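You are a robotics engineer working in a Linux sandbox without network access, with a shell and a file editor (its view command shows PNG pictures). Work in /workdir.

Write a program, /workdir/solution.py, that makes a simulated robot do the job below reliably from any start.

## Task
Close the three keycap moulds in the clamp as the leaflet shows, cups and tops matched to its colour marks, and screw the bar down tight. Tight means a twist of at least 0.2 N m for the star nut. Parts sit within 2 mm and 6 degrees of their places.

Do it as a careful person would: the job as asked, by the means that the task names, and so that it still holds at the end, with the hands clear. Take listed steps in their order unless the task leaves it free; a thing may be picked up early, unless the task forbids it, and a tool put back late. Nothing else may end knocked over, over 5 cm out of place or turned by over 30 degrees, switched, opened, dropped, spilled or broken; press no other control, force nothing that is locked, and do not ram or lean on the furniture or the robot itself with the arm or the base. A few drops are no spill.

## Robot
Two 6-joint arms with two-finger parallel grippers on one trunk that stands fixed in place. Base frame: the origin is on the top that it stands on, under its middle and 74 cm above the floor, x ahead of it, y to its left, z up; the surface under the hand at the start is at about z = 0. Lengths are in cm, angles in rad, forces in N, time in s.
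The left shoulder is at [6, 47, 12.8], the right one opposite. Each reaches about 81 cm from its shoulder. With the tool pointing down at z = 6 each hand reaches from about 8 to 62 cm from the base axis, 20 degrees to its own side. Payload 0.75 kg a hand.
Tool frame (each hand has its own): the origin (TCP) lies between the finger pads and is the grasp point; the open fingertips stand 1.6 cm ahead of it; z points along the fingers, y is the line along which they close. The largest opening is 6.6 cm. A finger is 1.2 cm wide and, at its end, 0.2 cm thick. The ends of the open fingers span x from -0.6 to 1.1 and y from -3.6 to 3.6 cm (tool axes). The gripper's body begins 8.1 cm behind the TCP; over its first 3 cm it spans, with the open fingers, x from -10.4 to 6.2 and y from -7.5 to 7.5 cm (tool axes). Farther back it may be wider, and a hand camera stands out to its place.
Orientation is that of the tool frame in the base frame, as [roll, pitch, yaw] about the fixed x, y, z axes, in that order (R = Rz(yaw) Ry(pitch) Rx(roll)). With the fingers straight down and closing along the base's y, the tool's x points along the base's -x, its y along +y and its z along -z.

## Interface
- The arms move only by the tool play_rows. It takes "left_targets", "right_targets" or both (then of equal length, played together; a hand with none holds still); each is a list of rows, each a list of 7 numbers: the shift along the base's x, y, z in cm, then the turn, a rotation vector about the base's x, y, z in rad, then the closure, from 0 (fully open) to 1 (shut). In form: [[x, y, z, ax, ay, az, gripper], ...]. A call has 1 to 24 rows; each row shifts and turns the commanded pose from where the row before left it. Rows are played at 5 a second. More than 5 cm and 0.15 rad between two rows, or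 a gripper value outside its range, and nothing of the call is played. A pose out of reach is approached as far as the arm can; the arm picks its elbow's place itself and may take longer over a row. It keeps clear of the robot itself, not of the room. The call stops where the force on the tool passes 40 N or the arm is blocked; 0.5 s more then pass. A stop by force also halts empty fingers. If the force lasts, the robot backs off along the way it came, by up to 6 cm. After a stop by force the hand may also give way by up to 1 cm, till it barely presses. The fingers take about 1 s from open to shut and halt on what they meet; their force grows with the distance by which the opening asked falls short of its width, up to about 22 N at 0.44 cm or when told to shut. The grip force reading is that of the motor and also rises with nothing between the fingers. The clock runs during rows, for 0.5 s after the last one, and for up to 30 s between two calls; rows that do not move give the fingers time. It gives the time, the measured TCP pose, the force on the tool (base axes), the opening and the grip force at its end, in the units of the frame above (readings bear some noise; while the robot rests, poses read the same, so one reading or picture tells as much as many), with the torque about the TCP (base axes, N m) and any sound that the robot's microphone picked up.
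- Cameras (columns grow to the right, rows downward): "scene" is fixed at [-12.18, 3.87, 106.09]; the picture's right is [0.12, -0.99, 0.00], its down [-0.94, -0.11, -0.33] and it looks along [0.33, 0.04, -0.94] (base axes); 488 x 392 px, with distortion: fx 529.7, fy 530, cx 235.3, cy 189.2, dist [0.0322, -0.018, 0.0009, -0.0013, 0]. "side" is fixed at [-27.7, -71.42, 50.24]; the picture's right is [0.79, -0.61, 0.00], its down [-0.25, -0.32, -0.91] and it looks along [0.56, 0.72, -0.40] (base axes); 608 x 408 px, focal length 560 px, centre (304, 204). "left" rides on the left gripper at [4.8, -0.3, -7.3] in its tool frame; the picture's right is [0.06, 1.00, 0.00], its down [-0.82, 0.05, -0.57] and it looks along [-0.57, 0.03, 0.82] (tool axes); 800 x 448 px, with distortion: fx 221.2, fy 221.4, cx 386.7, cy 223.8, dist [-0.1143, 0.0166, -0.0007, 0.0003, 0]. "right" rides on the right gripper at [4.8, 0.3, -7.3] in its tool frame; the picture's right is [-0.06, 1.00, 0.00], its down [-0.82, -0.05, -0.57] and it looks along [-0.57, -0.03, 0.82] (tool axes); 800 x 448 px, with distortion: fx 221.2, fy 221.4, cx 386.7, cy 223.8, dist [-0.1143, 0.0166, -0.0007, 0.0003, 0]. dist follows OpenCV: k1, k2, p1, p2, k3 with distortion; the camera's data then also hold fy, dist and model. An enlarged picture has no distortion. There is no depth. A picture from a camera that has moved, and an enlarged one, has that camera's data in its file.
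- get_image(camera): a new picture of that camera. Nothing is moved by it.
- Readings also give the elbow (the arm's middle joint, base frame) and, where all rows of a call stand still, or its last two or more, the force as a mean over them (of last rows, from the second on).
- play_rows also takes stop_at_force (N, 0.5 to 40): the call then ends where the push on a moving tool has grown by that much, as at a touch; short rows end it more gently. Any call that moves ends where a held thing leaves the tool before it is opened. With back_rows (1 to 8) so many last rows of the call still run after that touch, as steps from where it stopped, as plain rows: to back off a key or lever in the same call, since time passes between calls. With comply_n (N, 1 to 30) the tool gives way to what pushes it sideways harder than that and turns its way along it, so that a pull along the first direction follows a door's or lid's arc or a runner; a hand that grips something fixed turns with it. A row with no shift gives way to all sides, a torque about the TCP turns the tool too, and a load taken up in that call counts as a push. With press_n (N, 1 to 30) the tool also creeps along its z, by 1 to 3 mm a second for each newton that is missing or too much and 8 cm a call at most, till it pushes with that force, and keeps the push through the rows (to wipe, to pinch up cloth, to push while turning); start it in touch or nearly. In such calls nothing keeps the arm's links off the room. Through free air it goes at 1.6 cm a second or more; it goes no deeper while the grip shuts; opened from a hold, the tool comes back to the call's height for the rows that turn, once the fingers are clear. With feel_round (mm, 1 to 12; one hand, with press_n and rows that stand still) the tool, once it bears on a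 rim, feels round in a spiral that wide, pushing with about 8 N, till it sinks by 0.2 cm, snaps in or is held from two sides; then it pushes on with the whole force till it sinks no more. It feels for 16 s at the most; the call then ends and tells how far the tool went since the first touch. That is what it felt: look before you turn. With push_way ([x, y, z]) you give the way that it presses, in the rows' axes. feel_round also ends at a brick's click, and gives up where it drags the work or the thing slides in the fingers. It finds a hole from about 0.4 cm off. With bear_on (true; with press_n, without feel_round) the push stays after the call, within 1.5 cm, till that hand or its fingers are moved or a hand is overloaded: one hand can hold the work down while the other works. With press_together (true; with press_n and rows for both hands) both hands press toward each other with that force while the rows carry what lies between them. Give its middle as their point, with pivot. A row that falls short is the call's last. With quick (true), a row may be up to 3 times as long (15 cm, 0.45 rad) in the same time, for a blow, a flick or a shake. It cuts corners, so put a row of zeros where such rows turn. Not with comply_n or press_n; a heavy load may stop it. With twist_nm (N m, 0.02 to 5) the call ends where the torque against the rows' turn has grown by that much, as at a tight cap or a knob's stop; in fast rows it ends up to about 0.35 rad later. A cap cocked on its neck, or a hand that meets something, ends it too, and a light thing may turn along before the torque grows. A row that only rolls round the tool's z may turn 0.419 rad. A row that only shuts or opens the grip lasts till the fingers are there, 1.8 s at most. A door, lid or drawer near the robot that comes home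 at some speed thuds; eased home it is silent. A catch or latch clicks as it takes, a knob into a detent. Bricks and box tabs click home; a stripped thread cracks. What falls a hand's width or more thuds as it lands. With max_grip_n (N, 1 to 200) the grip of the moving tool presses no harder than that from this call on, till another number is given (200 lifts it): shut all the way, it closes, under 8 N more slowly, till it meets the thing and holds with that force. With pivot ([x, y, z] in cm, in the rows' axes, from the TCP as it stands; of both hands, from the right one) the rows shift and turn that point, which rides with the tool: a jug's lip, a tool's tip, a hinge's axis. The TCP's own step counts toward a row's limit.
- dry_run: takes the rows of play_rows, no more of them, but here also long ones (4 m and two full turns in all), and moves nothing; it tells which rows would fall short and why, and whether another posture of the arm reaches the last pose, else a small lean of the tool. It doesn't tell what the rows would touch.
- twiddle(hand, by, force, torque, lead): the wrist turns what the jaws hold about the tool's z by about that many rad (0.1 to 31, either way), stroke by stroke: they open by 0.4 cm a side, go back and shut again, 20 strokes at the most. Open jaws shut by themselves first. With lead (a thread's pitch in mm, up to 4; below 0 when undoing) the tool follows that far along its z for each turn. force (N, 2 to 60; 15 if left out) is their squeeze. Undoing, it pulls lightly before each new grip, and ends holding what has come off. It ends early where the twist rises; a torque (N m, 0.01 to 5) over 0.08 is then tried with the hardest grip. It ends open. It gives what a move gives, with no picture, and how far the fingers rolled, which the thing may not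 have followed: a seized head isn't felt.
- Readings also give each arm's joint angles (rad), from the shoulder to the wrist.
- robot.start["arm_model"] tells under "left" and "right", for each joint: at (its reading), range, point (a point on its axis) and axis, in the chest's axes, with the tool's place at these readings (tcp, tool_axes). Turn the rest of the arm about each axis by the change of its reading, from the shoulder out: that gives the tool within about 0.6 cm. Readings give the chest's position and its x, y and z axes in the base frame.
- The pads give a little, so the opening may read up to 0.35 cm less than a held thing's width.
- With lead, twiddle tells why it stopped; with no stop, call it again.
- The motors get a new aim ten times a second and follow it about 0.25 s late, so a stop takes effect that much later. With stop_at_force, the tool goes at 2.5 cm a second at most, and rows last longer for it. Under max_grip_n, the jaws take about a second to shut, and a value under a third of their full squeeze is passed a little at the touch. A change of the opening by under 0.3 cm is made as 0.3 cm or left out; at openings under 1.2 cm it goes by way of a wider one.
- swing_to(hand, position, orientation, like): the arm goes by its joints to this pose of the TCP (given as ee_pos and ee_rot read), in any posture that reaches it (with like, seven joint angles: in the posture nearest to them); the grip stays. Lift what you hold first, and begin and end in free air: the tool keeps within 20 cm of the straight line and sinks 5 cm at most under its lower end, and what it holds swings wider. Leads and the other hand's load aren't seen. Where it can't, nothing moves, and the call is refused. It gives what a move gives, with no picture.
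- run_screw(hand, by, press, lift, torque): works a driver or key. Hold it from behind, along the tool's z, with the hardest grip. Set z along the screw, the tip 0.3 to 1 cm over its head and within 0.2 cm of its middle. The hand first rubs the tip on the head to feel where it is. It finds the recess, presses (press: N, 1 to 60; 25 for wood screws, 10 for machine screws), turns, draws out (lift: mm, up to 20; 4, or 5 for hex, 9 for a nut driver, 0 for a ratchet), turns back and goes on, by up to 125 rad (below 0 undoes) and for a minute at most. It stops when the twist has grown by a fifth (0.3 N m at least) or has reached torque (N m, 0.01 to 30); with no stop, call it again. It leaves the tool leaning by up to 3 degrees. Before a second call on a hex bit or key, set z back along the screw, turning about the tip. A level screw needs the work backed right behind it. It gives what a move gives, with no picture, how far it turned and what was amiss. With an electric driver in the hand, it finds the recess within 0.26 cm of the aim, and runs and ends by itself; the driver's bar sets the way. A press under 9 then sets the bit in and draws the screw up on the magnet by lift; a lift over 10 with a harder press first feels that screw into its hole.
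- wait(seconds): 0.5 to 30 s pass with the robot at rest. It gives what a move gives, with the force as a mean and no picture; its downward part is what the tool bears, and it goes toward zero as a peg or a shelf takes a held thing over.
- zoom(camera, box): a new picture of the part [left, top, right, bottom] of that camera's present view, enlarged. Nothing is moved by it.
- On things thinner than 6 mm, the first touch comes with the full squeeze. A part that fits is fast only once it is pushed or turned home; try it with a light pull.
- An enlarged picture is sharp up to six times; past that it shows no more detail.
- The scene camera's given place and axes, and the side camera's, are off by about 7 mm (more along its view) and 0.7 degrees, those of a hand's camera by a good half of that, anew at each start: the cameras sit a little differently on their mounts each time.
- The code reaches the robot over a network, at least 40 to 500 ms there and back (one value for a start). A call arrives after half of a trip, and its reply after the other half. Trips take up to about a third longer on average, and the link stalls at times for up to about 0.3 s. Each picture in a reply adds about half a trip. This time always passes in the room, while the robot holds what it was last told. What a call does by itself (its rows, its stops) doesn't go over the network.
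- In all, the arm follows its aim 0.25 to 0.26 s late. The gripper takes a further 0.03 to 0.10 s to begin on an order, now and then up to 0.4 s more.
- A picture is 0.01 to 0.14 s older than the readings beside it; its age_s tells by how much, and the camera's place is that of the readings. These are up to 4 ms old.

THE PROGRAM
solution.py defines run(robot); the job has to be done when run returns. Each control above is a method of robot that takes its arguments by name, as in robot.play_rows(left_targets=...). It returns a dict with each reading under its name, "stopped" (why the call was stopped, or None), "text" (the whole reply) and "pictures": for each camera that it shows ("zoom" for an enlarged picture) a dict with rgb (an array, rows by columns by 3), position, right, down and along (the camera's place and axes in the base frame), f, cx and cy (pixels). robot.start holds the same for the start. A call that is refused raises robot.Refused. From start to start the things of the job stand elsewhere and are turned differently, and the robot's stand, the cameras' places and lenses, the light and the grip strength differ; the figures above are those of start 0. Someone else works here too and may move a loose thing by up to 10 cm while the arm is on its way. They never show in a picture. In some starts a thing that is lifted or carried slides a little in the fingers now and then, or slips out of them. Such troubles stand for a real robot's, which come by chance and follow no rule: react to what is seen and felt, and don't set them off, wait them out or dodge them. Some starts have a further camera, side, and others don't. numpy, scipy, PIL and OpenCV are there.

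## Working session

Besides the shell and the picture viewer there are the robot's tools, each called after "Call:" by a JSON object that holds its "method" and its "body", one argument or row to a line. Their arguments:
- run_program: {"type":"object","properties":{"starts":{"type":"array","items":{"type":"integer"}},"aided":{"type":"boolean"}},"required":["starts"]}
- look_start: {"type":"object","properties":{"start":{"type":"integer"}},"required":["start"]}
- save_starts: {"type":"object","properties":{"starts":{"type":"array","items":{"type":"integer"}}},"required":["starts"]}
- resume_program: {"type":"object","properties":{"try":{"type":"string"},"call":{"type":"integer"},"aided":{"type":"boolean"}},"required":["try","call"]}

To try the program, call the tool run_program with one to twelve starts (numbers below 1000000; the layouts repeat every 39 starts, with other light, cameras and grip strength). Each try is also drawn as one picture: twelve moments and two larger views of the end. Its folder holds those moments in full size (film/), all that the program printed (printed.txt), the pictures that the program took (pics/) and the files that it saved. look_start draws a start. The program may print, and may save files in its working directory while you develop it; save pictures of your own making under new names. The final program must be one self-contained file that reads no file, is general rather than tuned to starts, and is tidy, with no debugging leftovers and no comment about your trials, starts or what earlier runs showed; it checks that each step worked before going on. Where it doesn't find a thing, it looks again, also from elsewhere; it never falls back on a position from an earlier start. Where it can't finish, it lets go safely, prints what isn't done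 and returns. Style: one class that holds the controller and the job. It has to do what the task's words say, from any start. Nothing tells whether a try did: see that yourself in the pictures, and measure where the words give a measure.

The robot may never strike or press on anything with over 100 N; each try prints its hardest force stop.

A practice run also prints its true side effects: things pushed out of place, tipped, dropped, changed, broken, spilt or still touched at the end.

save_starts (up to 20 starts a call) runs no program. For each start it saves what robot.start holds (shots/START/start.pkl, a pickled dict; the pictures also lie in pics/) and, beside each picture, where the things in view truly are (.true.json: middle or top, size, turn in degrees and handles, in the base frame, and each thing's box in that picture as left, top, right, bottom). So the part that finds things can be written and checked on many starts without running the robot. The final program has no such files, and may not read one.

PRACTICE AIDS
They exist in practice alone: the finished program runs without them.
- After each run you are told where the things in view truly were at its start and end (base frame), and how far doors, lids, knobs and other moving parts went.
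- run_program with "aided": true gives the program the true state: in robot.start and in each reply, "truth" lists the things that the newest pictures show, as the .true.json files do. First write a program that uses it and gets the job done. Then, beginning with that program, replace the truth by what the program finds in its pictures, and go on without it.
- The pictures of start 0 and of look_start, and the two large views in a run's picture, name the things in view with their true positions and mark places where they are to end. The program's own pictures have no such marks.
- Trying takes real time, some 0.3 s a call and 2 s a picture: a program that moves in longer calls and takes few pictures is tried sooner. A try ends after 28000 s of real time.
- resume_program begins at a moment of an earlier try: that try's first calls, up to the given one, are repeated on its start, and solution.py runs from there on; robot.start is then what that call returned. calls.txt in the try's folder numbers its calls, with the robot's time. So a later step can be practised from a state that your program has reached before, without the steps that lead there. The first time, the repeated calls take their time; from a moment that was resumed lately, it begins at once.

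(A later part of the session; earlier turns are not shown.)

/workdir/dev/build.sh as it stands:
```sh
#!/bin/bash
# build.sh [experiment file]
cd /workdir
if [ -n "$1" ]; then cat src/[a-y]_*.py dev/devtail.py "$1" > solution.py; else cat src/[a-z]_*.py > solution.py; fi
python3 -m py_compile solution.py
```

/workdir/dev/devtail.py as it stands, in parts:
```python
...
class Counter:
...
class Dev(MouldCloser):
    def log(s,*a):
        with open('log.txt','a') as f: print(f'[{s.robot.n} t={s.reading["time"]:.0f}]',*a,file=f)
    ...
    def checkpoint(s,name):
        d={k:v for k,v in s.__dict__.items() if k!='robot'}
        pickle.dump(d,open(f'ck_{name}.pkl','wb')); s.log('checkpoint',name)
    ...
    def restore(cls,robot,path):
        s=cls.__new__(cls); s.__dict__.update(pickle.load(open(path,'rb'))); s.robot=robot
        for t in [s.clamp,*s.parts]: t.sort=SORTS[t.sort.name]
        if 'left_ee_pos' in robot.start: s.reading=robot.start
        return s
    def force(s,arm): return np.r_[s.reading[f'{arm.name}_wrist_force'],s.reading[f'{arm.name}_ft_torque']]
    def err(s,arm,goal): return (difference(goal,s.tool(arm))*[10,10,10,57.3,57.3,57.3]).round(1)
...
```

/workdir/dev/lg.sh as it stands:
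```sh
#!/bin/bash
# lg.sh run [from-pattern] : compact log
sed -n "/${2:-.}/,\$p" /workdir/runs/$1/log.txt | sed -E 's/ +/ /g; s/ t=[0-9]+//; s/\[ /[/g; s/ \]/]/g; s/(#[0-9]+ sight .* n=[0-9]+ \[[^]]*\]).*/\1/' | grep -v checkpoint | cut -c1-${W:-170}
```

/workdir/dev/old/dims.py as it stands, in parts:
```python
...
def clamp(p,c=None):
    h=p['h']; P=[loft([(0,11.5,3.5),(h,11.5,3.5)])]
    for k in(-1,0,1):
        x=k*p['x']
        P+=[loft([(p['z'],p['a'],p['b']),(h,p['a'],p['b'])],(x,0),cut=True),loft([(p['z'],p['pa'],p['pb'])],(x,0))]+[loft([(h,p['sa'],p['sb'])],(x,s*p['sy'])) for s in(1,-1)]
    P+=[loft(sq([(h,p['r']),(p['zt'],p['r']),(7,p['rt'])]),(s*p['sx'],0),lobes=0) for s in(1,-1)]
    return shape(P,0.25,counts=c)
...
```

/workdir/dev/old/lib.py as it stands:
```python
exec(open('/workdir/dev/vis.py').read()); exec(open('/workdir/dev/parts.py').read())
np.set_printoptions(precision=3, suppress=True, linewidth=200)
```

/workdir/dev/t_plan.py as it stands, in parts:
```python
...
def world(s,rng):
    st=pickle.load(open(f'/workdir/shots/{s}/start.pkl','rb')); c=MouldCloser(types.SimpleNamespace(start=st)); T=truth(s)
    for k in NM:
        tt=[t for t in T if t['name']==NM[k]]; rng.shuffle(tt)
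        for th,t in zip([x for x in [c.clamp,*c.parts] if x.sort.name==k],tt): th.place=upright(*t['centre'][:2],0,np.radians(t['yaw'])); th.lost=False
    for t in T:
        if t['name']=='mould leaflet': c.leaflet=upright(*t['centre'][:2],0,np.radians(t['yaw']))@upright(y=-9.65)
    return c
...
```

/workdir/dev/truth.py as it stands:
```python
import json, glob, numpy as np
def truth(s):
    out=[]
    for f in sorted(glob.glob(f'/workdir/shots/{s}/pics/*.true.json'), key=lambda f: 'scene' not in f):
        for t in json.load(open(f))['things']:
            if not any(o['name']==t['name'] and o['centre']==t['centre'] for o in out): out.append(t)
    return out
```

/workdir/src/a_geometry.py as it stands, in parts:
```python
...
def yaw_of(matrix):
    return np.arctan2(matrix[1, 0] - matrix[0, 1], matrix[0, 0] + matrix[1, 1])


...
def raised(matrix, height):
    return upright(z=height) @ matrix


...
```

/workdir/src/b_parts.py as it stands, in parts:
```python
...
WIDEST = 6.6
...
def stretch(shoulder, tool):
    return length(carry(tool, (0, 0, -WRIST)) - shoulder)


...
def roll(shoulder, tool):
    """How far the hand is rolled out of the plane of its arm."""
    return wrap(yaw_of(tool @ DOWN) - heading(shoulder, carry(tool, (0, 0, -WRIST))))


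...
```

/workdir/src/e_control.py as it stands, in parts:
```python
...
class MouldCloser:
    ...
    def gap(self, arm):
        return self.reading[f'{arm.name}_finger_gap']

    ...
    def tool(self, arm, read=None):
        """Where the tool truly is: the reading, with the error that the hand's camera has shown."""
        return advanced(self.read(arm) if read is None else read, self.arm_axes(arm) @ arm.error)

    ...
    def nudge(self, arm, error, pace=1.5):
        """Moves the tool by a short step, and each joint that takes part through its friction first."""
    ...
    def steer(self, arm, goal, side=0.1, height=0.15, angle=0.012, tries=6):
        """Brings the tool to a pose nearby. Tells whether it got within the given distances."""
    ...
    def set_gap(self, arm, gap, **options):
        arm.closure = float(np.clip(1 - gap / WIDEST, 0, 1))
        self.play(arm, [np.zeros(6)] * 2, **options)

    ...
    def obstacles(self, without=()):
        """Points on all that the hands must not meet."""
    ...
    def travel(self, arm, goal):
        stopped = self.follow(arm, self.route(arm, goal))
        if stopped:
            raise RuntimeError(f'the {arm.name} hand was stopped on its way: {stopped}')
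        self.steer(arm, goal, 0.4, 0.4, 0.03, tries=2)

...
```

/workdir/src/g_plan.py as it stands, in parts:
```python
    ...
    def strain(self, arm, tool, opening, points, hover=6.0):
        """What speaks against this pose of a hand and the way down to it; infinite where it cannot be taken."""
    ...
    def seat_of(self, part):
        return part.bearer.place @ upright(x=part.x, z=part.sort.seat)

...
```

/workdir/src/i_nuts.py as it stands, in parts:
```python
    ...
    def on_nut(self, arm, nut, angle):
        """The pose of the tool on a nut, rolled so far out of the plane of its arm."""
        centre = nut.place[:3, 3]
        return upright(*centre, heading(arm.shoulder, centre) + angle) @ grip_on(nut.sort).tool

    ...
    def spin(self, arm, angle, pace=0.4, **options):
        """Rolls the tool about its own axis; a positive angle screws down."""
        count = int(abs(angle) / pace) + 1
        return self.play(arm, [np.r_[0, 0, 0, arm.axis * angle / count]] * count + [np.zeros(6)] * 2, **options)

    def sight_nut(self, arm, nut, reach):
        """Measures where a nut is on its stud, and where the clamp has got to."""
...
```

```bash
cd /workdir && cat dev/lib.py dev/t_plan.py; ls shots | head -50 | tr '\n' ' '
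```

```text
import glob as _g
_src=''.join(open(_f).read() for _f in sorted(_g.glob('/workdir/src/[a-z]_*.py'))); open('/tmp/all.py','w').write(_src); exec(compile(_src,'/tmp/all.py','exec')); MouldCloser.note=lambda *a:None
np.set_printoptions(precision=3, suppress=True, linewidth=200)
import pickle,json
def six(M): return np.r_[M[:3,3],np.degrees(turn_of(M))].round(2)
def load_view(p):
    d=pickle.load(open(p,'rb')); rgb=cv2.imdecode(d['jpg'],1).astype(np.float32)
    return Record(rgb=rgb,tone=np.log(cv2.GaussianBlur(rgb,(0,0),0.8)+20),**{k:d[k] for k in('f','centre','camera','solids','name','found','place')})
def load_pic(p):
    j=json.load(open(p[:-4]+'.json')); j['rgb']=cv2.imread(p)[...,::-1]; return view_of(j)
def overlay(view, items, r=10):
    im=np.ascontiguousarray(view.rgb.astype(np.uint8)[...,::-1])
    for form,place in items:
        pts,px,nm=edges_in(view,form,place)
        if len(px)==0: continue
        off,st=steps_across(view,px,nm,5)
        o,s,sc=pick_steps(off,st,np.zeros(len(px)),1.3)
        for p,q in zip(px,sc):
            cv2.circle(im,tuple(np.rint(p*8).astype(int)),r,(0,255,0) if q>0.4 else (0,0,255),-1,cv2.LINE_AA,3)
    return im
from lib import *
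from truth import truth
import pickle,time,sys,types
NM={'clamp':'mould clamp','cup':'mould cup','core':'stem core','top':'mould top','bar':'pressure bar','nut':'star nut'}
def world(s,rng):
    st=pickle.load(open(f'/workdir/shots/{s}/start.pkl','rb')); c=MouldCloser(types.SimpleNamespace(start=st)); T=truth(s)
    for k in NM:
        tt=[t for t in T if t['name']==NM[k]]; rng.shuffle(tt)
        for th,t in zip([x for x in [c.clamp,*c.parts] if x.sort.name==k],tt): th.place=upright(*t['centre'][:2],0,np.radians(t['yaw'])); th.lost=False
    for t in T:
        if t['name']=='mould leaflet': c.leaflet=upright(*t['centre'][:2],0,np.radians(t['yaw']))@upright(y=-9.65)
    return c
if __name__=='__main__':
  for s in map(int,sys.argv[1:]):
    c=world(s,np.random.default_rng(s)); out=[]; t=time.time()
    for p in c.parts:
        if p is c.cores[0]: c.share_out(c.cores)
        if p is c.nuts[0]: c.share_out(c.nuts)
        txt=p.sort.name[:3]
        for k in range(3):
            pl=c.plan(p)
            if pl.cost==np.inf: txt+=f':FAIL{p.place[:2,3]}'; break
            txt+=f":{pl.arm.name[0]}{pl.cost:.0f}"+(f"/{pl.grip.lean}" if pl.grip.lean else '')
            if pl.spot is None: break
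            p.place=pl.spot; txt+=f"({pl.spot[0,3]:.0f},{pl.spot[1,3]:.0f})"
        p.place=c.seat_of(p); p.seated=True
        if txt.count(':')>1 or pl.cost>3: out.append(txt)
    print(s,f'{time.time()-t:.0f}s',' '.join(out),flush=True)
0 1 10 11 12 13 14 15 16 17 18 19 2 20 21 22 23 24 25 26 27 28 29 3 30 31 32 33 34 35 36 37 38 4 5 6 7 8 9 
```

```bash
cd /workdir/dev && cat > t_clamp.py <<'E'
from t_plan import *
for s in range(39):
    c=world(s,np.random.default_rng(s))
    for p in c.parts: p.place=c.seat_of(p); p.seated=True
    pts=c.obstacles([c.clamp,*c.parts])
    txt=''
    for n in sorted(c.nuts,key=lambda n:-n.place[1,3]):
        txt+=f' | {n.place[:2,3].round(0)}'
        for a in c.arms:
            st=[c.strain(a,c.on_nut(a,n,r),WIDEST,pts,3) for r in np.linspace(-2.6,2.6,27)]
            txt+=f' {a.name[0]}:{stretch(a.shoulder,c.on_nut(a,n,0)):.0f}/{sum(np.array(st)<5)}'
    print(s,c.clamp.place[:2,3].round(1),round(np.degrees(yaw_of(c.clamp.place))),txt,'leaf',c.leaflet[:2,3].round(0), c.arms[0].shoulder)
E
python3 t_clamp.py
```

```text
0 [22.4  1.2] -83  | [21. 11.] l:42/27 r:62/0 | [24. -9.] l:61/0 r:45/27 leaf [38. 21.] [ 6.  47.  12.8]
1 [25.3  5. ] 80  | [27. 15.] l:41/27 r:67/0 | [24. -5.] l:57/27 r:48/27 leaf [41. 32.] [ 6.  47.  12.8]
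2 [25.  0.] -90  | [25. 10.] l:44/27 r:62/0 | [ 25. -10.] l:62/0 r:44/27 leaf [41. 15.] [ 6.01 47.01 12.79]
3 [26.1 -3.3] -90  | [26.  7.] l:47/27 r:60/0 | [ 26. -14.] l:66/0 r:42/27 leaf [40. 14.] [ 6.   47.02 12.79]
4 [25.9 -0.4] -93  | [26. 10.] l:45/27 r:62/0 | [ 25. -11.] l:63/0 r:44/27 leaf [39. 20.] [ 5.97 47.   12.8 ]
5 [25.  0.] -90  | [25. 10.] l:44/27 r:62/0 | [ 25. -10.] l:62/0 r:44/27 leaf [38. 22.] [ 6.   46.99 12.8 ]
6 [22.7 11.5] -92  | [23. 22.] l:34/27 r:72/0 | [22.  1.] l:51/27 r:53/27 leaf [38. 34.] [ 6.02 46.98 12.8 ]Traceback (most recent call last):
  File "/workdir/dev/t_clamp.py", line 12, in <module>
    print(s,c.clamp.place[:2,3].round(1),round(np.degrees(yaw_of(c.clamp.place))),txt,'leaf',c.leaflet[:2,3].round(0), c.arms[0].shoulder)
                                                                                             ~~~~~~~~~^^^^^^
TypeError: 'NoneType' object is not subscriptable
```

```bash
cd /workdir/dev && sed -i "s/,'leaf',c.leaflet\[:2,3\].round(0), c.arms\[0\].shoulder)/,'leaf',c.leaflet is not None and c.leaflet[:2,3].round(0))/" t_clamp.py && python3 t_clamp.py | tail -32
```

```text
7 [21.1 -4.5] -101  | [23.  6.] l:47/27 r:57/27 | [ 19. -15.] l:65/0 r:38/27 leaf False
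8 [23.6  1.4] -78  | [21. 11.] l:42/27 r:62/0 | [26. -9.] l:61/0 r:46/27 leaf [45. 14.]
9 [25.  0.] -90  | [25. 10.] l:44/27 r:62/0 | [ 25. -10.] l:62/0 r:44/27 leaf [39. 15.]
10 [25.1 -2.6] -81  | [24.  7.] l:46/27 r:59/0 | [ 27. -13.] l:65/0 r:43/27 leaf [40. 22.]
11 [20.3  7.4] -88  | [20. 18.] l:36/27 r:68/0 | [21. -3.] l:54/27 r:49/27 leaf [36. 28.]
12 [19.9 -9.3] 90  | [20.  1.] l:51/27 r:52/27 | [ 20. -20.] l:70/0 r:34/27 leaf [38.  6.]
13 [26.1 -1.2] -88  | [26.  9.] l:45/27 r:61/0 | [ 26. -11.] l:64/0 r:44/27 leaf [39. 19.]
14 [26.2  7.2] -93  | [27. 17.] l:39/27 r:69/0 | [26. -3.] l:56/27 r:51/27 leaf [39. 31.]
15 [22.6 -2.7] -78  | [20.  7.] l:45/27 r:58/1 | [ 25. -13.] l:64/0 r:42/27 leaf [40. 17.]
16 [26.2  8.6] -87  | [26. 19.] l:38/27 r:70/0 | [27. -2.] l:55/27 r:52/27 leaf [39. 29.]
17 [22.8 -1.7] -89  | [23.  8.] l:45/27 r:60/0 | [ 23. -12.] l:63/0 r:42/27 leaf [38. 22.]
18 [22.5  7.1] -84  | [21. 17.] l:37/27 r:68/0 | [24. -3.] l:55/27 r:50/27 leaf [38. 26.]
19 [24.6  4.1] -96  | [26. 14.] l:41/27 r:66/0 | [24. -6.] l:58/27 r:47/27 leaf [40. 23.]
20 [24.9 -8.1] -83  | [24.  2.] l:51/27 r:54/27 | [ 26. -18.] l:70/0 r:38/27 leaf False
21 [26.6  3.7] -90  | [27. 14.] l:42/27 r:66/0 | [27. -6.] l:59/0 r:48/27 leaf [39. 19.]
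22 [23.5 10.6] -85  | [23. 21.] l:35/27 r:71/0 | [24.  0.] l:52/27 r:53/27 leaf [40. 27.]
23 [23.7  7.1] -100  | [25. 17.] l:39/27 r:69/0 | [22. -3.] l:55/27 r:49/27 leaf [39. 31.]
24 [26.6  1.6] -95  | [27. 12.] l:44/27 r:64/0 | [26. -9.] l:61/0 r:46/27 leaf False
25 [26.4  2. ] -89  | [26. 12.] l:43/27 r:64/0 | [27. -8.] l:61/0 r:47/27 leaf [39. 21.]
26 [24.9  9.7] -85  | [24. 20.] l:36/27 r:71/0 | [26. -0.] l:54/27 r:53/27 leaf [39. 25.]
27 [22.6 -1.8] -91  | [23.  8.] l:45/27 r:60/0 | [ 22. -12.] l:63/0 r:42/27 leaf [44. 16.]
28 [26.1 12.6] -90  | [26. 23.] l:35/27 r:74/0 | [26.  2.] l:51/27 r:56/27 leaf [38. 32.]
29 [ 26.7 -11.1] -91  | [27. -1.] l:54/27 r:53/27 | [ 27. -21.] l:73/0 r:36/27 leaf [39.  4.]
30 [25.7  0.6] -87  | [25. 11.] l:44/27 r:63/0 | [ 26. -10.] l:62/0 r:45/27 leaf [38. 26.]
31 [24.7 -3.3] -89  | [25.  7.] l:47/27 r:59/0 | [ 25. -13.] l:65/0 r:41/27 leaf [40. 20.]
32 [26.   3.1] -89  | [26. 13.] l:42/27 r:65/0 | [26. -7.] l:60/0 r:47/27 leaf [41. 25.]
33 [ 20.3 -19.9] 164  | [ 10. -17.] l:66/0 r:34/27 | [ 30. -23.] l:75/0 r:37/27 leaf [39. 19.]
34 [26.3 10.5] -91  | [26. 21.] l:37/27 r:72/0 | [26.  0.] l:53/27 r:54/27 leaf [39. 29.]
35 [ 22. -14.] -90  | [22. -4.] l:55/27 r:49/27 | [ 22. -24.] l:75/0 r:32/27 leaf [39. 15.]
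36 [ 17.7 -22.6] 148  | [  9. -17.] l:66/0 r:34/27 | [ 26. -28.] l:79/0 r:32/27 leaf [43. 26.]
37 [22.9 -1.2] -98  | [24.  9.] l:45/27 r:61/0 | [ 21. -11.] l:62/0 r:42/27 leaf [44. 16.]
38 [25. -1.] -89  | [25.  9.] l:45/27 r:61/0 | [ 25. -11.] l:63/0 r:43/27 leaf [42. 15.]
```

```bash
cd /workdir && cat dev/truth.py; cat > dev/x15.py <<'E'
def tru(s):
    r=s.robot.get_image(camera='side') if False else s.robot.get_image(camera='scene')
    T=r['truth']
    if isinstance(T,dict): T=sum(T.values(),[]) if all(isinstance(v,list) for v in T.values()) else T
    return T
def run(robot):
    s=Dev.restore(Counter(robot),'/workdir/runs/032_start2/ck_down.pkl'); s.robot.n=838
    s.log(tru(s))
    nut=s.nuts[1] if s.nuts[1].place[1,3]>0 else s.nuts[0]
    arm=s.arms[0]
    s.travel(arm, raised(s.on_nut(arm, nut, 2.6), 3))
    s.set_gap(arm, WIDEST)
    s.sight_nut(arm, nut, 2.0)
    s.steer(arm, raised(s.on_nut(arm, nut, 2.6), 1.5), 0.3, 0.3, 0.02, tries=2)
    s.sight_nut(arm, nut, 0.8)
    goal = s.on_nut(arm, nut, roll(arm.shoulder, s.tool(arm)))
    s.steer(arm, goal, 0.06, 0.12, 0.01)
    s.set_gap(arm, 0)
    s.checkpoint('grip')
    for k in range(26):
        s.spin(arm,0.19,pace=0.1)
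        s.log(k,round(roll(arm.shoulder,s.tool(arm)),3),s.gap(arm),s.force(arm),(s.tool(arm)-goal)[:3,3], s.reading['text'][-200:] if 'sound' in s.reading['text'] else '')
        if abs(s.force(arm)[5])>0.6: break
        if k%2: s.log(tru(s))
E
dev/build.sh dev/x15.py
```

```text
import json, glob, numpy as np
def truth(s):
    out=[]
    for f in sorted(glob.glob(f'/workdir/shots/{s}/pics/*.true.json'), key=lambda f: 'scene' not in f):
        for t in json.load(open(f))['things']:
            if not any(o['name']==t['name'] and o['centre']==t['centre'] for o in out): out.append(t)
    return out
```

Call:
{"method": "resume_program", "body": {
  "try": "032_start2",
  "call": 838,
  "aided": true
}}

```text
start 2: the program ran to its end; ended at 1345 s after 54 calls; force stops 0; side effects: cast nut is still touched; picture: runs/033_start2/film.png
truly, at the start (base frame, cm): mould clamp middle [25.0, 0.0, 3.5], turned -90.0 degrees; mould cup middle [16.7, 2.7, 1.4], turned 105.0 degrees; mould cup middle [26.9, 16.7, 1.4], turned -115.0 degrees; mould cup middle [34.5, 13.7, 1.4], turned 100.0 degrees; stem core middle [22.8, 33.4, 1.2], turned -81.0 degrees; stem core middle [28.3, -25.0, 1.2], turned -143.0 degrees; stem core middle [8.6, -12.5, 1.2], turned 39.0 degrees; mould top middle [17.4, -20.1, 0.8], turned -114.0 degrees; mould top middle [8.8, -3.4, 0.8], turned -171.0 degrees; mould top middle [17.6, 13.2, 0.8], turned 2.0 degrees; pressure bar middle [35.0, -7.0, 0.5], turned 88.0 degrees; star nut middle [31.7, 32.0, 0.7], turned 106.0 degrees; star nut middle [21.2, -26.9, 0.7], turned 98.0 degrees; mould leaflet middle [50.5, 15.6, 13.3], turned -84.0 degrees; volume knob middle [34.2, 45.1, 0.8], turned -90.0 degrees; pad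 keycap middle [29.4, 45.1, 0.6], turned -88.0 degrees
truly, at the end (base frame, cm): mould clamp middle [24.7, -0.1, 3.5], turned -91.0 degrees; mould cup middle [24.7, 0.0, 2.2], turned 89.0 degrees; mould cup middle [24.6, -6.1, 2.2], turned 89.0 degrees; mould cup middle [24.9, 5.9, 2.2], turned 89.0 degrees; stem core middle [24.9, 5.9, 3.1], turned -91.0 degrees; stem core middle [24.6, -6.1, 3.1], turned -90.0 degrees; stem core middle [24.7, 0.0, 3.1], turned 88.0 degrees; mould top middle [24.6, -6.1, 3.8], turned -91.0 degrees; mould top middle [24.9, 5.9, 3.8], turned 89.0 degrees; mould top middle [24.8, 0.0, 3.8], turned -91.0 degrees; pressure bar middle [24.7, 0.0, 5.1], turned 89.0 degrees; star nut middle [24.9, 10.1, 6.3], turned 120.0 degrees; star nut middle [24.6, -10.3, 6.4], turned 108.0 degrees; mould leaflet middle [50.5, 15.6, 13.3], turned -84.0 degrees; pad keycap middle [29.4, 45.1, 0.6], turned -88.0 degrees; pad switch middle [19.8, 45.1, 0.8], turned -94.0 degrees
```

```bash
cd /workdir && python3 - <<'E'
import re,ast
for l in open('runs/033_start2/log.txt'):
    m=re.match(r'(\[\d+ t=\d+\]) (\[\{.*)',l)
    if m:
        T=ast.literal_eval(m.group(2))
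        if 'first' not in globals(): first=1; print([t for t in T if t['name'] in('star nut','mould clamp')])
        print('   ',[(t['name'][:6],t['centre'],t['yaw']) for t in T if t['name'] in('star nut','mould clamp','pressure bar')])
    else: print(l.rstrip()[:200])
E
```

```text
[{'name': 'mould clamp', 'centre': [24.8, -0.1, 3.5], 'size': [23.0, 7.0, 7.0], 'yaw': -91.0, 'tilt': 0, 'foot_top_z': [0.0, 7.0]}, {'name': 'star nut', 'centre': [24.9, 10.1, 6.4], 'size': [2.8, 2.8, 1.3], 'yaw': 45.0, 'tilt': 0, 'foot_top_z': [5.8, 7.1]}, {'name': 'star nut', 'centre': [24.6, -10.3, 6.4], 'size': [2.8, 2.8, 1.3], 'yaw': 108.0, 'tilt': 0, 'foot_top_z': [5.8, 7.1]}]
    [('mould ', [24.8, -0.1, 3.5], -91.0), ('pressu', [24.7, 0.0, 5.1], 89.0), ('star n', [24.9, 10.1, 6.4], 45.0), ('star n', [24.6, -10.3, 6.4], 108.0)]
[843 t=1280] #181 sight clamp [24.68 -0.24  0.02 -0.26  0.32 89.26] q=0.73 n=211 [0.28 0.29 0.74 0.43 0.17 0.21] [ 5.484  0.042 -0.025] [0. 0.]
[843 t=1280] #182 nut nut [24.81 10.08  5.6  -0.08  0.   45.15] q=0.81 n=193 [0.17 0.25 0.56 0.66 0.83 0.87] REL [ 0.03  0.03 -0.5  -0.07  0.03  0.  ]
[846 t=1284] #183 sight clamp [24.7  -0.18  0.    0.09 -0.16 89.3 ] q=0.75 n=183 [0.31 0.29 0.57 0.33 0.15 0.21] [ 5.4    0.057 -0.035] [0. 0.]
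[846 t=1284] #184 nut nut [24.82 10.07  5.61 -0.2  -0.01 45.1 ] q=0.80 n=193 [0.15 0.23 0.42 0.59 0.74 0.75] REL [ 0.06  0.06 -0.49 -0.18  0.07  0.  ]
[853 t=1294] checkpoint grip
[854 t=1296] 0 2.421 2.62 [-0.6   3.2  -1.6   0.12  0.15  0.09] [ 0.032 -0.055 -0.34 ]
[855 t=1298] 1 2.234 2.62 [-2.4   2.5   0.3   0.16  0.2   0.11] [ 0.032 -0.055 -0.34 ]
    [('mould ', [24.7, -0.1, 3.5], -91.0), ('pressu', [24.7, 0.0, 5.1], 89.0), ('star n', [24.9, 10.1, 6.4], 23.0), ('star n', [24.6, -10.3, 6.4], 108.0)]
[857 t=1300] 2 2.043 2.62 [-1.8   4.4   0.   -0.12 -0.04  0.12] [ 0.032 -0.055 -0.35 ]
[858 t=1302] 3 1.854 2.62 [-1.1   2.4   0.1   0.17  0.06  0.11] [ 0.032 -0.055 -0.35 ]
    [('mould ', [24.7, -0.1, 3.5], -91.0), ('pressu', [24.7, 0.0, 5.1], 89.0), ('star n', [24.9, 10.1, 6.4], 1.0), ('star n', [24.6, -10.3, 6.4], 108.0)]
[860 t=1304] 4 1.659 2.62 [-1.3   2.2   0.1   0.06 -0.01  0.14] [ 0.032 -0.055 -0.35 ]
[861 t=1305] 5 1.478 2.62 [-0.1   1.   -1.    0.14  0.09  0.12] [ 0.032 -0.055 -0.36 ]
    [('mould ', [24.7, -0.1, 3.5], -91.0), ('pressu', [24.7, 0.0, 5.1], 89.0), ('star n', [24.9, 10.1, 6.4], -20.0), ('star n', [24.6, -10.3, 6.4], 108.0)]
[863 t=1308] 6 1.287 2.62 [-1.    1.1  -1.    0.13  0.05  0.13] [ 0.032 -0.055 -0.36 ]
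[864 t=1309] 7 1.092 2.6 [-1.1   2.7   0.1  -0.07  0.1   0.11] [ 0.022 -0.055 -0.36 ]
    [('mould ', [24.7, -0.1, 3.5], -91.0), ('pressu', [24.7, 0.0, 5.1], 89.0), ('star n', [24.9, 10.1, 6.4], -43.0), ('star n', [24.6, -10.3, 6.4], 108.0)]
[866 t=1312] 8 0.907 2.6 [-1.9   4.2  -1.2  -0.21  0.05  0.1 ] [ 0.022 -0.055 -0.36 ]
[867 t=1313] 9 0.715 2.6 [-1.4   1.8  -1.7   0.01  0.06  0.08] [ 0.022 -0.055 -0.36 ]
    [('mould ', [24.7, -0.1, 3.5], -91.0), ('pressu', [24.7, 0.0, 5.1], 89.0), ('star n', [24.9, 10.1, 6.4], -64.0), ('star n', [24.6, -10.3, 6.4], 108.0)]
[869 t=1315] 10 0.516 2.6 [-1.6   3.7  -4.   -0.12 -0.24  0.08] [ 0.022 -0.065 -0.37 ]
[870 t=1317] 11 0.334 2.6 [-0.7   1.9  -0.6  -0.06  0.14  0.09] [ 0.022 -0.055 -0.37 ]
    [('mould ', [24.7, -0.1, 3.5], -91.0), ('pressu', [24.7, 0.0, 5.1], 89.0), ('star n', [24.9, 10.1, 6.4], -86.0), ('star n', [24.6, -10.3, 6.4], 108.0)]
[872 t=1319] 12 0.146 2.6 [-1.9   3.7  -1.8  -0.1   0.16  0.12] [ 0.022 -0.055 -0.37 ]
[873 t=1321] 13 -0.049 2.6 [-0.5   1.5  -3.2  -0.01  0.18  0.1 ] [ 0.022 -0.065 -0.37 ]
    [('mould ', [24.7, -0.1, 3.5], -91.0), ('pressu', [24.7, 0.0, 5.1], 89.0), ('star n', [24.9, 10.1, 6.4], -109.0), ('star n', [24.6, -10.3, 6.4], 108.0)]
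[875 t=1323] 14 -0.245 2.6 [-0.1   4.7  -2.2  -0.03  0.05  0.07] [ 0.022 -0.055 -0.37 ]
[876 t=1325] 15 -0.425 2.6 [-1.1   3.7  -3.1  -0.04  0.06  0.14] [ 0.022 -0.055 -0.38 ]
    [('mould ', [24.7, -0.1, 3.5], -91.0), ('pressu', [24.7, 0.0, 5.1], 89.0), ('star n', [24.9, 10.1, 6.4], -130.0), ('star n', [24.6, -10.3, 6.4], 108.0)]
[878 t=1327] 16 -0.615 2.6 [-1.1   3.7  -2.    0.    0.16  0.11] [ 0.022 -0.055 -0.38 ]
[879 t=1328] 17 -0.802 2.6 [-1.4   4.1  -2.8   0.13  0.14  0.08] [ 0.022 -0.055 -0.38 ]
    [('mould ', [24.7, -0.1, 3.5], -91.0), ('pressu', [24.7, 0.0, 5.1], 89.0), ('star n', [24.9, 10.1, 6.4], -152.0), ('star n', [24.6, -10.3, 6.4], 108.0)]
[881 t=1331] 18 -0.994 2.6 [-2.5   5.1  -2.4  -0.06  0.    0.08] [ 0.022 -0.055 -0.38 ]
[882 t=1332] 19 -1.188 2.6 [-1.4   0.7  -2.9   0.2   0.14  0.08] [ 0.022 -0.055 -0.38 ]
    [('mould ', [24.7, -0.1, 3.5], -91.0), ('pressu', [24.7, 0.0, 5.1], 89.0), ('star n', [24.9, 10.1, 6.4], -174.0), ('star n', [24.6, -10.3, 6.4], 108.0)]
[884 t=1334] 20 -1.381 2.6 [-0.7   0.8  -2.2   0.24  0.04  0.13] [ 0.022 -0.055 -0.38 ]
[885 t=1336] 21 -1.565 2.6 [-0.9   0.9  -2.2   0.24  0.01  0.11] [ 0.022 -0.055 -0.38 ]
    [('mould ', [24.7, -0.1, 3.5], -91.0), ('pressu', [24.7, 0.0, 5.1], 89.0), ('star n', [24.9, 10.1, 6.3], 164.0), ('star n', [24.6, -10.3, 6.4], 108.0)]
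[887 t=1338] 22 -1.759 2.6 [-0.8   0.9  -3.1   0.25 -0.01  0.1 ] [ 0.022 -0.045 -0.38 ]
[888 t=1340] 23 -1.942 2.6 [-1.8   3.8  -1.7   0.19  0.04  0.12] [ 0.022 -0.045 -0.39 ]
    [('mould ', [24.7, -0.1, 3.5], -91.0), ('pressu', [24.7, 0.0, 5.1], 89.0), ('star n', [24.9, 10.1, 6.3], 142.0), ('star n', [24.6, -10.3, 6.4], 108.0)]
[890 t=1342] 24 -2.136 2.6 [ 0.3   1.6  -2.9   0.17  0.04  0.09] [ 0.022 -0.045 -0.39 ]
[891 t=1344] 25 -2.327 2.6 [-1.2   1.9  -0.3   0.26  0.02  0.12] [ 0.032 -0.045 -0.39 ]
    [('mould ', [24.7, -0.1, 3.5], -91.0), ('pressu', [24.7, 0.0, 5.1], 89.0), ('star n', [24.9, 10.1, 6.3], 120.0), ('star n', [24.6, -10.3, 6.4], 108.0)]
```

```bash
cd /workdir && cat > dev/x16.py <<'E'
def tru(s):
    T=s.robot.get_image(camera='scene')['truth']
    s.log('   ',[(t['centre'],t['yaw'],t['tilt']) for t in T if t['name'] in('star nut','mould clamp','pressure bar')])
def run(robot):
    s=Dev.restore(Counter(robot),'/workdir/runs/033_start2/ck_grip.pkl'); s.robot.n=892
    nut=s.nuts[1] if s.nuts[1].place[1,3]>0 else s.nuts[0]
    arm=s.arms[0]
    for stroke in range(3):
        s.set_gap(arm,5.5)
        s.spin(arm,roll(arm.shoulder,s.tool(arm))-2.6)
        s.nudge(arm,np.r_[0,0,0.5,0,0,0])
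        s.sight_nut(arm, nut, 0.8)
        goal = raised(s.on_nut(arm, nut, roll(arm.shoulder, s.tool(arm))),0.15)
        s.steer(arm, goal, 0.06, 0.12, 0.01)
        s.log('pre',s.err(arm,goal))
        s.set_gap(arm, 0)
        s.checkpoint(f'grip{s.robot.n}')
        for k in range(26):
            s.spin(arm,0.19,pace=0.1)
            s.log(k,round(roll(arm.shoulder,s.tool(arm)),3),s.gap(arm),s.force(arm),(s.tool(arm)-goal)[:3,3], s.reading['text'][-200:] if 'sound' in s.reading['text'] else '')
            hot=abs(s.force(arm)[5])>0.17
            s.hot=getattr(s,'hot',0)+hot
            if hot or k%5==4: tru(s)
            if abs(s.force(arm)[5])>0.7 or s.hot>5: return
E
dev/build.sh dev/x16.py; tail -1 runs/033_start2/calls.txt
```

```text
892 1344.3 s get_image
```

Call:
{"method": "resume_program", "body": {
  "try": "033_start2",
  "call": 892,
  "aided": true
}}

```text
start 2: the program ran to its end; ended at 1463 s after 81 calls; force stops 0; side effects: cast nut is still touched; picture: runs/034_start2/film.png
truly, at the start (base frame, cm): mould clamp middle [25.0, 0.0, 3.5], turned -90.0 degrees; mould cup middle [16.7, 2.7, 1.4], turned 105.0 degrees; mould cup middle [26.9, 16.7, 1.4], turned -115.0 degrees; mould cup middle [34.5, 13.7, 1.4], turned 100.0 degrees; stem core middle [22.8, 33.4, 1.2], turned -81.0 degrees; stem core middle [28.3, -25.0, 1.2], turned -143.0 degrees; stem core middle [8.6, -12.5, 1.2], turned 39.0 degrees; mould top middle [17.4, -20.1, 0.8], turned -114.0 degrees; mould top middle [8.8, -3.4, 0.8], turned -171.0 degrees; mould top middle [17.6, 13.2, 0.8], turned 2.0 degrees; pressure bar middle [35.0, -7.0, 0.5], turned 88.0 degrees; star nut middle [31.7, 32.0, 0.7], turned 106.0 degrees; star nut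 middle [21.2, -26.9, 0.7], turned 98.0 degrees; mould leaflet middle [50.5, 15.6, 13.3], turned -84.0 degrees; volume knob middle [34.2, 45.1, 0.8], turned -90.0 degrees; pad keycap middle [29.4, 45.1, 0.6], turned -88.0 degrees
truly, at the end (base frame, cm): mould clamp middle [24.6, 0.0, 3.5], turned -90.0 degrees; mould cup middle [24.6, 0.0, 2.2], turned 90.0 degrees; mould cup middle [24.5, -6.0, 2.2], turned 90.0 degrees; mould cup middle [24.7, 5.9, 2.2], turned 90.0 degrees; mould top middle [24.6, -6.1, 3.8], turned -90.0 degrees; mould top middle [24.7, 6.0, 3.8], turned 90.0 degrees; mould top middle [24.6, 0.0, 3.8], turned -91.0 degrees; pressure bar middle [24.6, 0.0, 5.2], turned 90.0 degrees; star nut middle [24.7, 10.2, 6.2], turned -11.0 degrees; star nut middle [24.6, -10.2, 6.4], turned 109.0 degrees; mould leaflet middle [50.5, 15.6, 13.3], turned -84.0 degrees; pad keycap middle [29.4, 45.1, 0.6], turned -88.0 degrees; pad switch middle [19.8, 45.1, 0.8], turned -94.0 degrees; volume knob middle [34.2, 45.1, 0.8], turned -90.0 degrees; pad switch middle [24.6, 49.9, 0.8], turned -92.0 degrees; pad keycap middle [29.4, 49.9, 0.6], turned -95.0 degrees
```

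```bash
cd /workdir && dev/lg.sh 034_start2; grep checkpoint runs/034_start2/log.txt
```

```text
[896] #185 sight clamp [24.7 -0.2 0.04 -0.13 0.19 89.34] q=0.74 n=183 [0.32 0.28 0.57 0.33 0.15 0.22]
[896] #186 nut nut [24.81 10.07 5.57 -0.07 0.13 60.66] q=0.81 n=164 [0.19 0.41 0.54 0.86 0.9 0.85] REL [0.03 0.03 -0.53 0. 0.14 -0.]
[901] pre [-0.2 -0.5 0.8 -0.3 -0.2 -0.3]
[903] 0 2.414 2.67 [2.5 -4. -1.2 0.16 0.34 0.1] [0.039 -0.035 -0.035] 
[904] 1 2.215 2.67 [3.3 -4.6 0.6 0.12 0.24 0.04] [0.039 -0.035 -0.035] 
[905] 2 2.034 2.67 [1.6 -1.2 0. 0.12 0.22 0.07] [0.039 -0.035 -0.035] 
[906] 3 1.834 2.67 [0.3 -1. 1.8 0.17 0.04 0.08] [0.039 -0.035 -0.035] 
[907] 4 1.648 2.67 [3.3 -5. 0.4 0.31 0.3 0.06] [0.039 -0.035 -0.035] 
[908] [([24.7, -0.1, 3.5], -91.0, 0), ([24.7, 0.0, 5.1], 89.0, 0), ([24.9, 10.1, 6.3], 67.0, 0), ([24.6, -10.3, 6.4], 108.0, 0)]
[909] 5 1.459 2.67 [2.4 -4.5 0.5 0.41 0.19 0.12] [0.039 -0.035 -0.035] 
[910] 6 1.265 2.67 [2. -3.7 0.2 0.25 0.04 0.09] [0.039 -0.035 -0.045] 
[911] 7 1.081 2.67 [2.9 -4.8 1.5 0.39 0.15 0.13] [0.039 -0.035 -0.045] 
[912] 8 0.891 2.67 [3.1 -5.4 1.5 0.4 0.11 0.14] [0.039 -0.035 -0.045] 
[913] 9 0.692 2.67 [2.9 -2.9 0.3 0.3 -0.14 0.08] [0.039 -0.035 -0.045] 
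[914] [([24.7, -0.1, 3.5], -91.0, 0), ([24.7, 0.0, 5.1], 89.0, 0), ([24.9, 10.1, 6.3], 12.0, 0), ([24.6, -10.3, 6.4], 108.0, 0)]
[915] 10 0.502 2.67 [2.6 -3.4 0. 0.17 -0.03 0.06] [0.039 -0.035 -0.055] 
[916] 11 0.309 2.67 [3.6 -5.3 0.3 0.26 -0.19 0.1] [0.039 -0.035 -0.055] 
[917] 12 0.122 2.67 [2.2 -3.6 -0.5 0.11 -0.14 0.12] [0.039 -0.035 -0.055] 
[918] 13 -0.062 2.67 [4. -5.3 0.2 0.1 0.01 0.08] [0.029 -0.035 -0.055] 
[919] 14 -0.25 2.67 [3.6 -5.7 0.5 0.08 0.01 0.09] [0.029 -0.035 -0.065] 
[920] [([24.7, -0.1, 3.5], -91.0, 0), ([24.7, 0.0, 5.1], 89.0, 0), ([24.9, 10.1, 6.3], -42.0, 0), ([24.6, -10.3, 6.4], 108.0, 0)]
[921] 15 -0.436 2.67 [0.9 -1.9 -2. -0.09 0.06 0.11] [-0.071 -0.025 -0.055] 
[922] 16 -0.635 2.67 [1. -0.9 1.7 0.02 0.06 0.07] [-0.081 -0.025 -0.055] 
[923] 17 -0.812 2.67 [1.8 -1.4 1.3 -0.07 0.28 0.14] [-0.081 -0.025 -0.055] 
[924] 18 -1.006 2.67 [0.5 -1.3 -0.8 -0.02 0.13 0.14] [-0.081 -0.025 -0.055] 
[925] 19 -1.196 2.67 [1.4 -0.7 0.4 0.02 0.27 0.11] [-0.091 -0.015 -0.055] 
[926] [([24.7, -0.1, 3.5], -91.0, 0), ([24.7, 0.0, 5.1], 89.0, 0), ([24.8, 10.1, 6.3], -96.0, 0), ([24.6, -10.3, 6.4], 108.0, 0)]
[927] 20 -1.395 2.67 [1. -3. 0.7 0.15 0.12 0.09] [-0.091 -0.015 -0.055] 
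[928] 21 -1.582 2.67 [-0.6 0.3 -3.3 -0.02 0.06 0.14] [-0.201 -0.005 -0.065] 
[929] 22 -1.774 2.67 [0. -1.6 0.1 0.21 0.07 0.08] [-0.201 -0.005 -0.065] 
[930] 23 -1.957 2.67 [-0.1 -1.1 -0.8 0.2 0.16 0.08] [-0.201 -0.005 -0.065] 
[931] 24 -2.149 2.67 [0.9 -3. -0.2 0.23 0.04 0.15] [-0.201 -0.005 -0.065] 
[932] [([24.6, 0.0, 3.5], -90.0, 0), ([24.6, 0.0, 5.1], 90.0, 0), ([24.7, 10.2, 6.3], -150.0, 0), ([24.6, -10.2, 6.4], 109.0, 0)]
[933] 25 -2.342 2.67 [2.1 -3.4 -0.3 0.32 0.06 0.06] [-0.201 -0.005 -0.065] 
[937] #187 sight clamp [24.59 -0.13 0.01 -0.09 0.16 90.01] q=0.73 n=187 [0.32 0.25 0.52 0.31 0.15 0.22]
[937] #188 nut nut [24.58 10.12 5.5 -0.06 0.04 19.24] q=0.82 n=164 [0.19 0.41 0.55 0.88 0.87 0.84] REL [-0. 0.02 -0.6 -0.05 0.04 -0.]
[939] pre [0. 0.5 0.3 0.2 0. -0.5]
[941] 0 2.418 2.67 [-0.6 5. 0.7 -0.08 0.13 0.16] [0.02 -0.037 -0.043] 
[942] 1 2.222 2.67 [-1.7 5.3 0. 0.14 0.01 0.06] [0.03 -0.037 -0.043] 
[943] 2 2.034 2.67 [-0.5 0.4 0.2 0.26 0.19 0.07] [0.03 -0.037 -0.043] 
[944] 3 1.845 2.67 [-0.1 1. 0.7 0.22 0.16 0.09] [0.03 -0.037 -0.043] 
[945] 4 1.654 2.67 [-0.8 0.2 1.2 0.33 0.2 0.09] [0.03 -0.037 -0.043] 
[946] [([24.6, 0.0, 3.5], -90.0, 0), ([24.6, 0.0, 5.1], 90.0, 0), ([24.7, 10.2, 6.2], 144.0, 0), ([24.6, -10.2, 6.4], 109.0, 0)]
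[947] 5 1.461 2.67 [-0.5 1.6 0.6 0.39 0.16 0.09] [0.03 -0.037 -0.053] 
[948] 6 1.276 2.67 [-1.7 2. -0.5 0.35 0.03 0.13] [0.03 -0.047 -0.053] 
[949] 7 1.083 2.67 [-1.7 2.3 -0.4 0.28 -0.12 0.1] [0.03 -0.047 -0.053] 
[950] 8 0.896 2.67 [-2. 4.9 -0.3 0.25 -0.18 0.19] [0.03 -0.047 -0.053] 
[951] [([24.6, 0.0, 3.5], -90.0, 0), ([24.6, 0.0, 5.2], 90.0, 1), ([24.7, 10.2, 6.2], 100.0, 0), ([24.6, -10.2, 6.4], 109.0, 0)]
[952] 9 0.708 2.67 [-1.4 1.5 0.7 0.31 -0.11 0.19] [0.03 -0.047 -0.053] 
[953] [([24.6, 0.0, 3.5], -90.0, 0), ([24.6, 0.0, 5.2], 90.0, 1), ([24.7, 10.2, 6.2], 90.0, 0), ([24.6, -10.2, 6.4], 109.0, 0)]
[954] 10 0.511 2.67 [-2.1 3.8 0.8 0.31 -0.27 0.08] [0.03 -0.047 -0.063] 
[955] 11 0.328 2.67 [-1.4 2.8 1.2 0.05 0.08 0.15] [0.03 -0.047 -0.063] 
[956] 12 0.131 2.67 [-1.6 5.4 1.3 0.07 -0.17 0.08] [0.03 -0.057 -0.063] 
[957] 13 -0.059 2.67 [-2.5 5.7 -0.9 0.02 -0.35 0.1] [0.03 -0.057 -0.073] 
[958] 14 -0.25 2.67 [-1.4 3.3 -0.4 0.05 -0.3 0.14] [0.03 -0.057 -0.073] 
[959] [([24.6, 0.0, 3.5], -90.0, 0), ([24.6, 0.0, 5.2], 90.0, 1), ([24.7, 10.2, 6.2], 35.0, 0), ([24.6, -10.2, 6.4], 109.0, 0)]
[960] 15 -0.429 2.67 [-0.9 4.2 1. -0.06 -0.05 0.22] [0.03 -0.057 -0.073] 
[961] [([24.6, 0.0, 3.5], -90.0, 0), ([24.6, 0.0, 5.2], 90.0, 1), ([24.7, 10.2, 6.2], 25.0, 0), ([24.6, -10.2, 6.4], 109.0, 0)]
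[962] 16 -0.62 2.67 [-1.4 3.6 0.9 0.05 0.01 0.1] [0.03 -0.057 -0.083] 
[963] 17 -0.81 2.67 [-0.6 3. 1. -0.11 -0.11 0.14] [0.02 -0.057 -0.083] 
[964] 18 -1.005 2.69 [-1.1 0.6 -0.4 0.19 0.02 0.16] [0.05 -0.017 -0.083] 
[965] 19 -1.195 2.67 [-2. 2.2 0.9 0.16 0.08 0.12] [0.06 -0.007 -0.093] 
[966] [([24.6, 0.0, 3.5], -90.0, 0), ([24.6, 0.0, 5.2], 90.0, 1), ([24.7, 10.2, 6.2], -4.0, 0), ([24.6, -10.2, 6.4], 109.0, 0)]
[967] 20 -1.375 2.6 [-1.3 2.2 2.2 -0.08 -0.01 0.25] [0.05 -0.027 -0.093] 
[968] [([24.6, 0.0, 3.5], -90.0, 0), ([24.6, 0.0, 5.2], 90.0, 1), ([24.7, 10.2, 6.2], -5.0, 0), ([24.6, -10.2, 6.4], 109.0, 0)]
[969] 21 -1.573 2.65 [0.3 2.6 1.2 -0.08 0. 0.17] [0.21 0.053 -0.103] 
[970] 22 -1.759 2.6 [0.8 1.2 0.9 0. 0.02 0.2] [0.42 0.033 -0.113] 
[971] [([24.6, 0.0, 3.5], -90.0, 0), ([24.6, 0.0, 5.2], 90.0, 1), ([24.7, 10.2, 6.2], -10.0, 0), ([24.6, -10.2, 6.4], 109.0, 0)]
[972] 23 -1.943 2.56 [1.4 4.2 0.3 0.04 -0.08 0.5] [0.67 0.033 -0.103] 
[973] [([24.6, 0.0, 3.5], -90.0, 0), ([24.6, 0.0, 5.2], 90.0, 1), ([24.7, 10.2, 6.2], -11.0, 1), ([24.6, -10.2, 6.4], 109.0, 0)]
[902 t=1360] checkpoint grip902
[940 t=1418] checkpoint grip940
```

```bash
cd /workdir && grep -l twiddle runs/*/calls.txt; for r in $(grep -l twiddle runs/*/calls.txt | xargs -n1 dirname); do echo == $r; grep -n -B3 -A3 'twiddle' $r/solution.py | tail -24 | cut -c1-200; tail -20 $r/log.txt | cut -c1-420; done 2>/dev/null | head -120
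```

```text
runs/027_start0/calls.txt
== runs/027_start0
1193-    arm=s.arms[1]; part=s.nuts[0]
1194-    s.relax(arm); print(six(s.tool(arm)),s.force(arm))
1195-    for k in range(4):
1196:        t=s.reading['time']; s.reading=s.robot.twiddle(hand=arm.name,by=15,force=15,torque=0.3,lead=1.0)
1197-        T=s.reading['text']; print(f"{s.reading['time']-t:.0f}s",six(s.tool(arm)),s.force(arm),s.gap(arm),s.reading['stopped'],[k for k in s.reading if k not in robot.start] ,T[T.index('chest axe
1198-        v=s.screen(arm,s.look(arm,s.surroundings(part,2,s.tool(arm)@arm.hold)),part)
1199-        held=s.tool(arm)@arm.hold
[541 t=886] #152 nut nut [  23.41   -8.91    4.99   -0.76    1.88 -141.77] q=0.34 n=153 [0.41 0.58 0.68 1.39 1.5  1.06]
[543 t=932] #153 nut nut [23.43 -8.91  6.03 -0.16  0.69 50.67] q=0.81 n=183 [0.18 0.13 0.25 0.62 0.51 0.58]
[545 t=1006] #154 nut nut [ 22.3   -8.34   3.64  -1.74   2.42 -82.87] q=0.39 n=47 [0.82 2.17 3.44 2.12 2.23 2.45]
[547 t=1048] #155 nut nut [  22.07   -7.99    2.17   -3.81    4.06 -100.04] q=0.12 n=5 [ 3.43  5.94  8.14  2.28  2.28 11.26]
```

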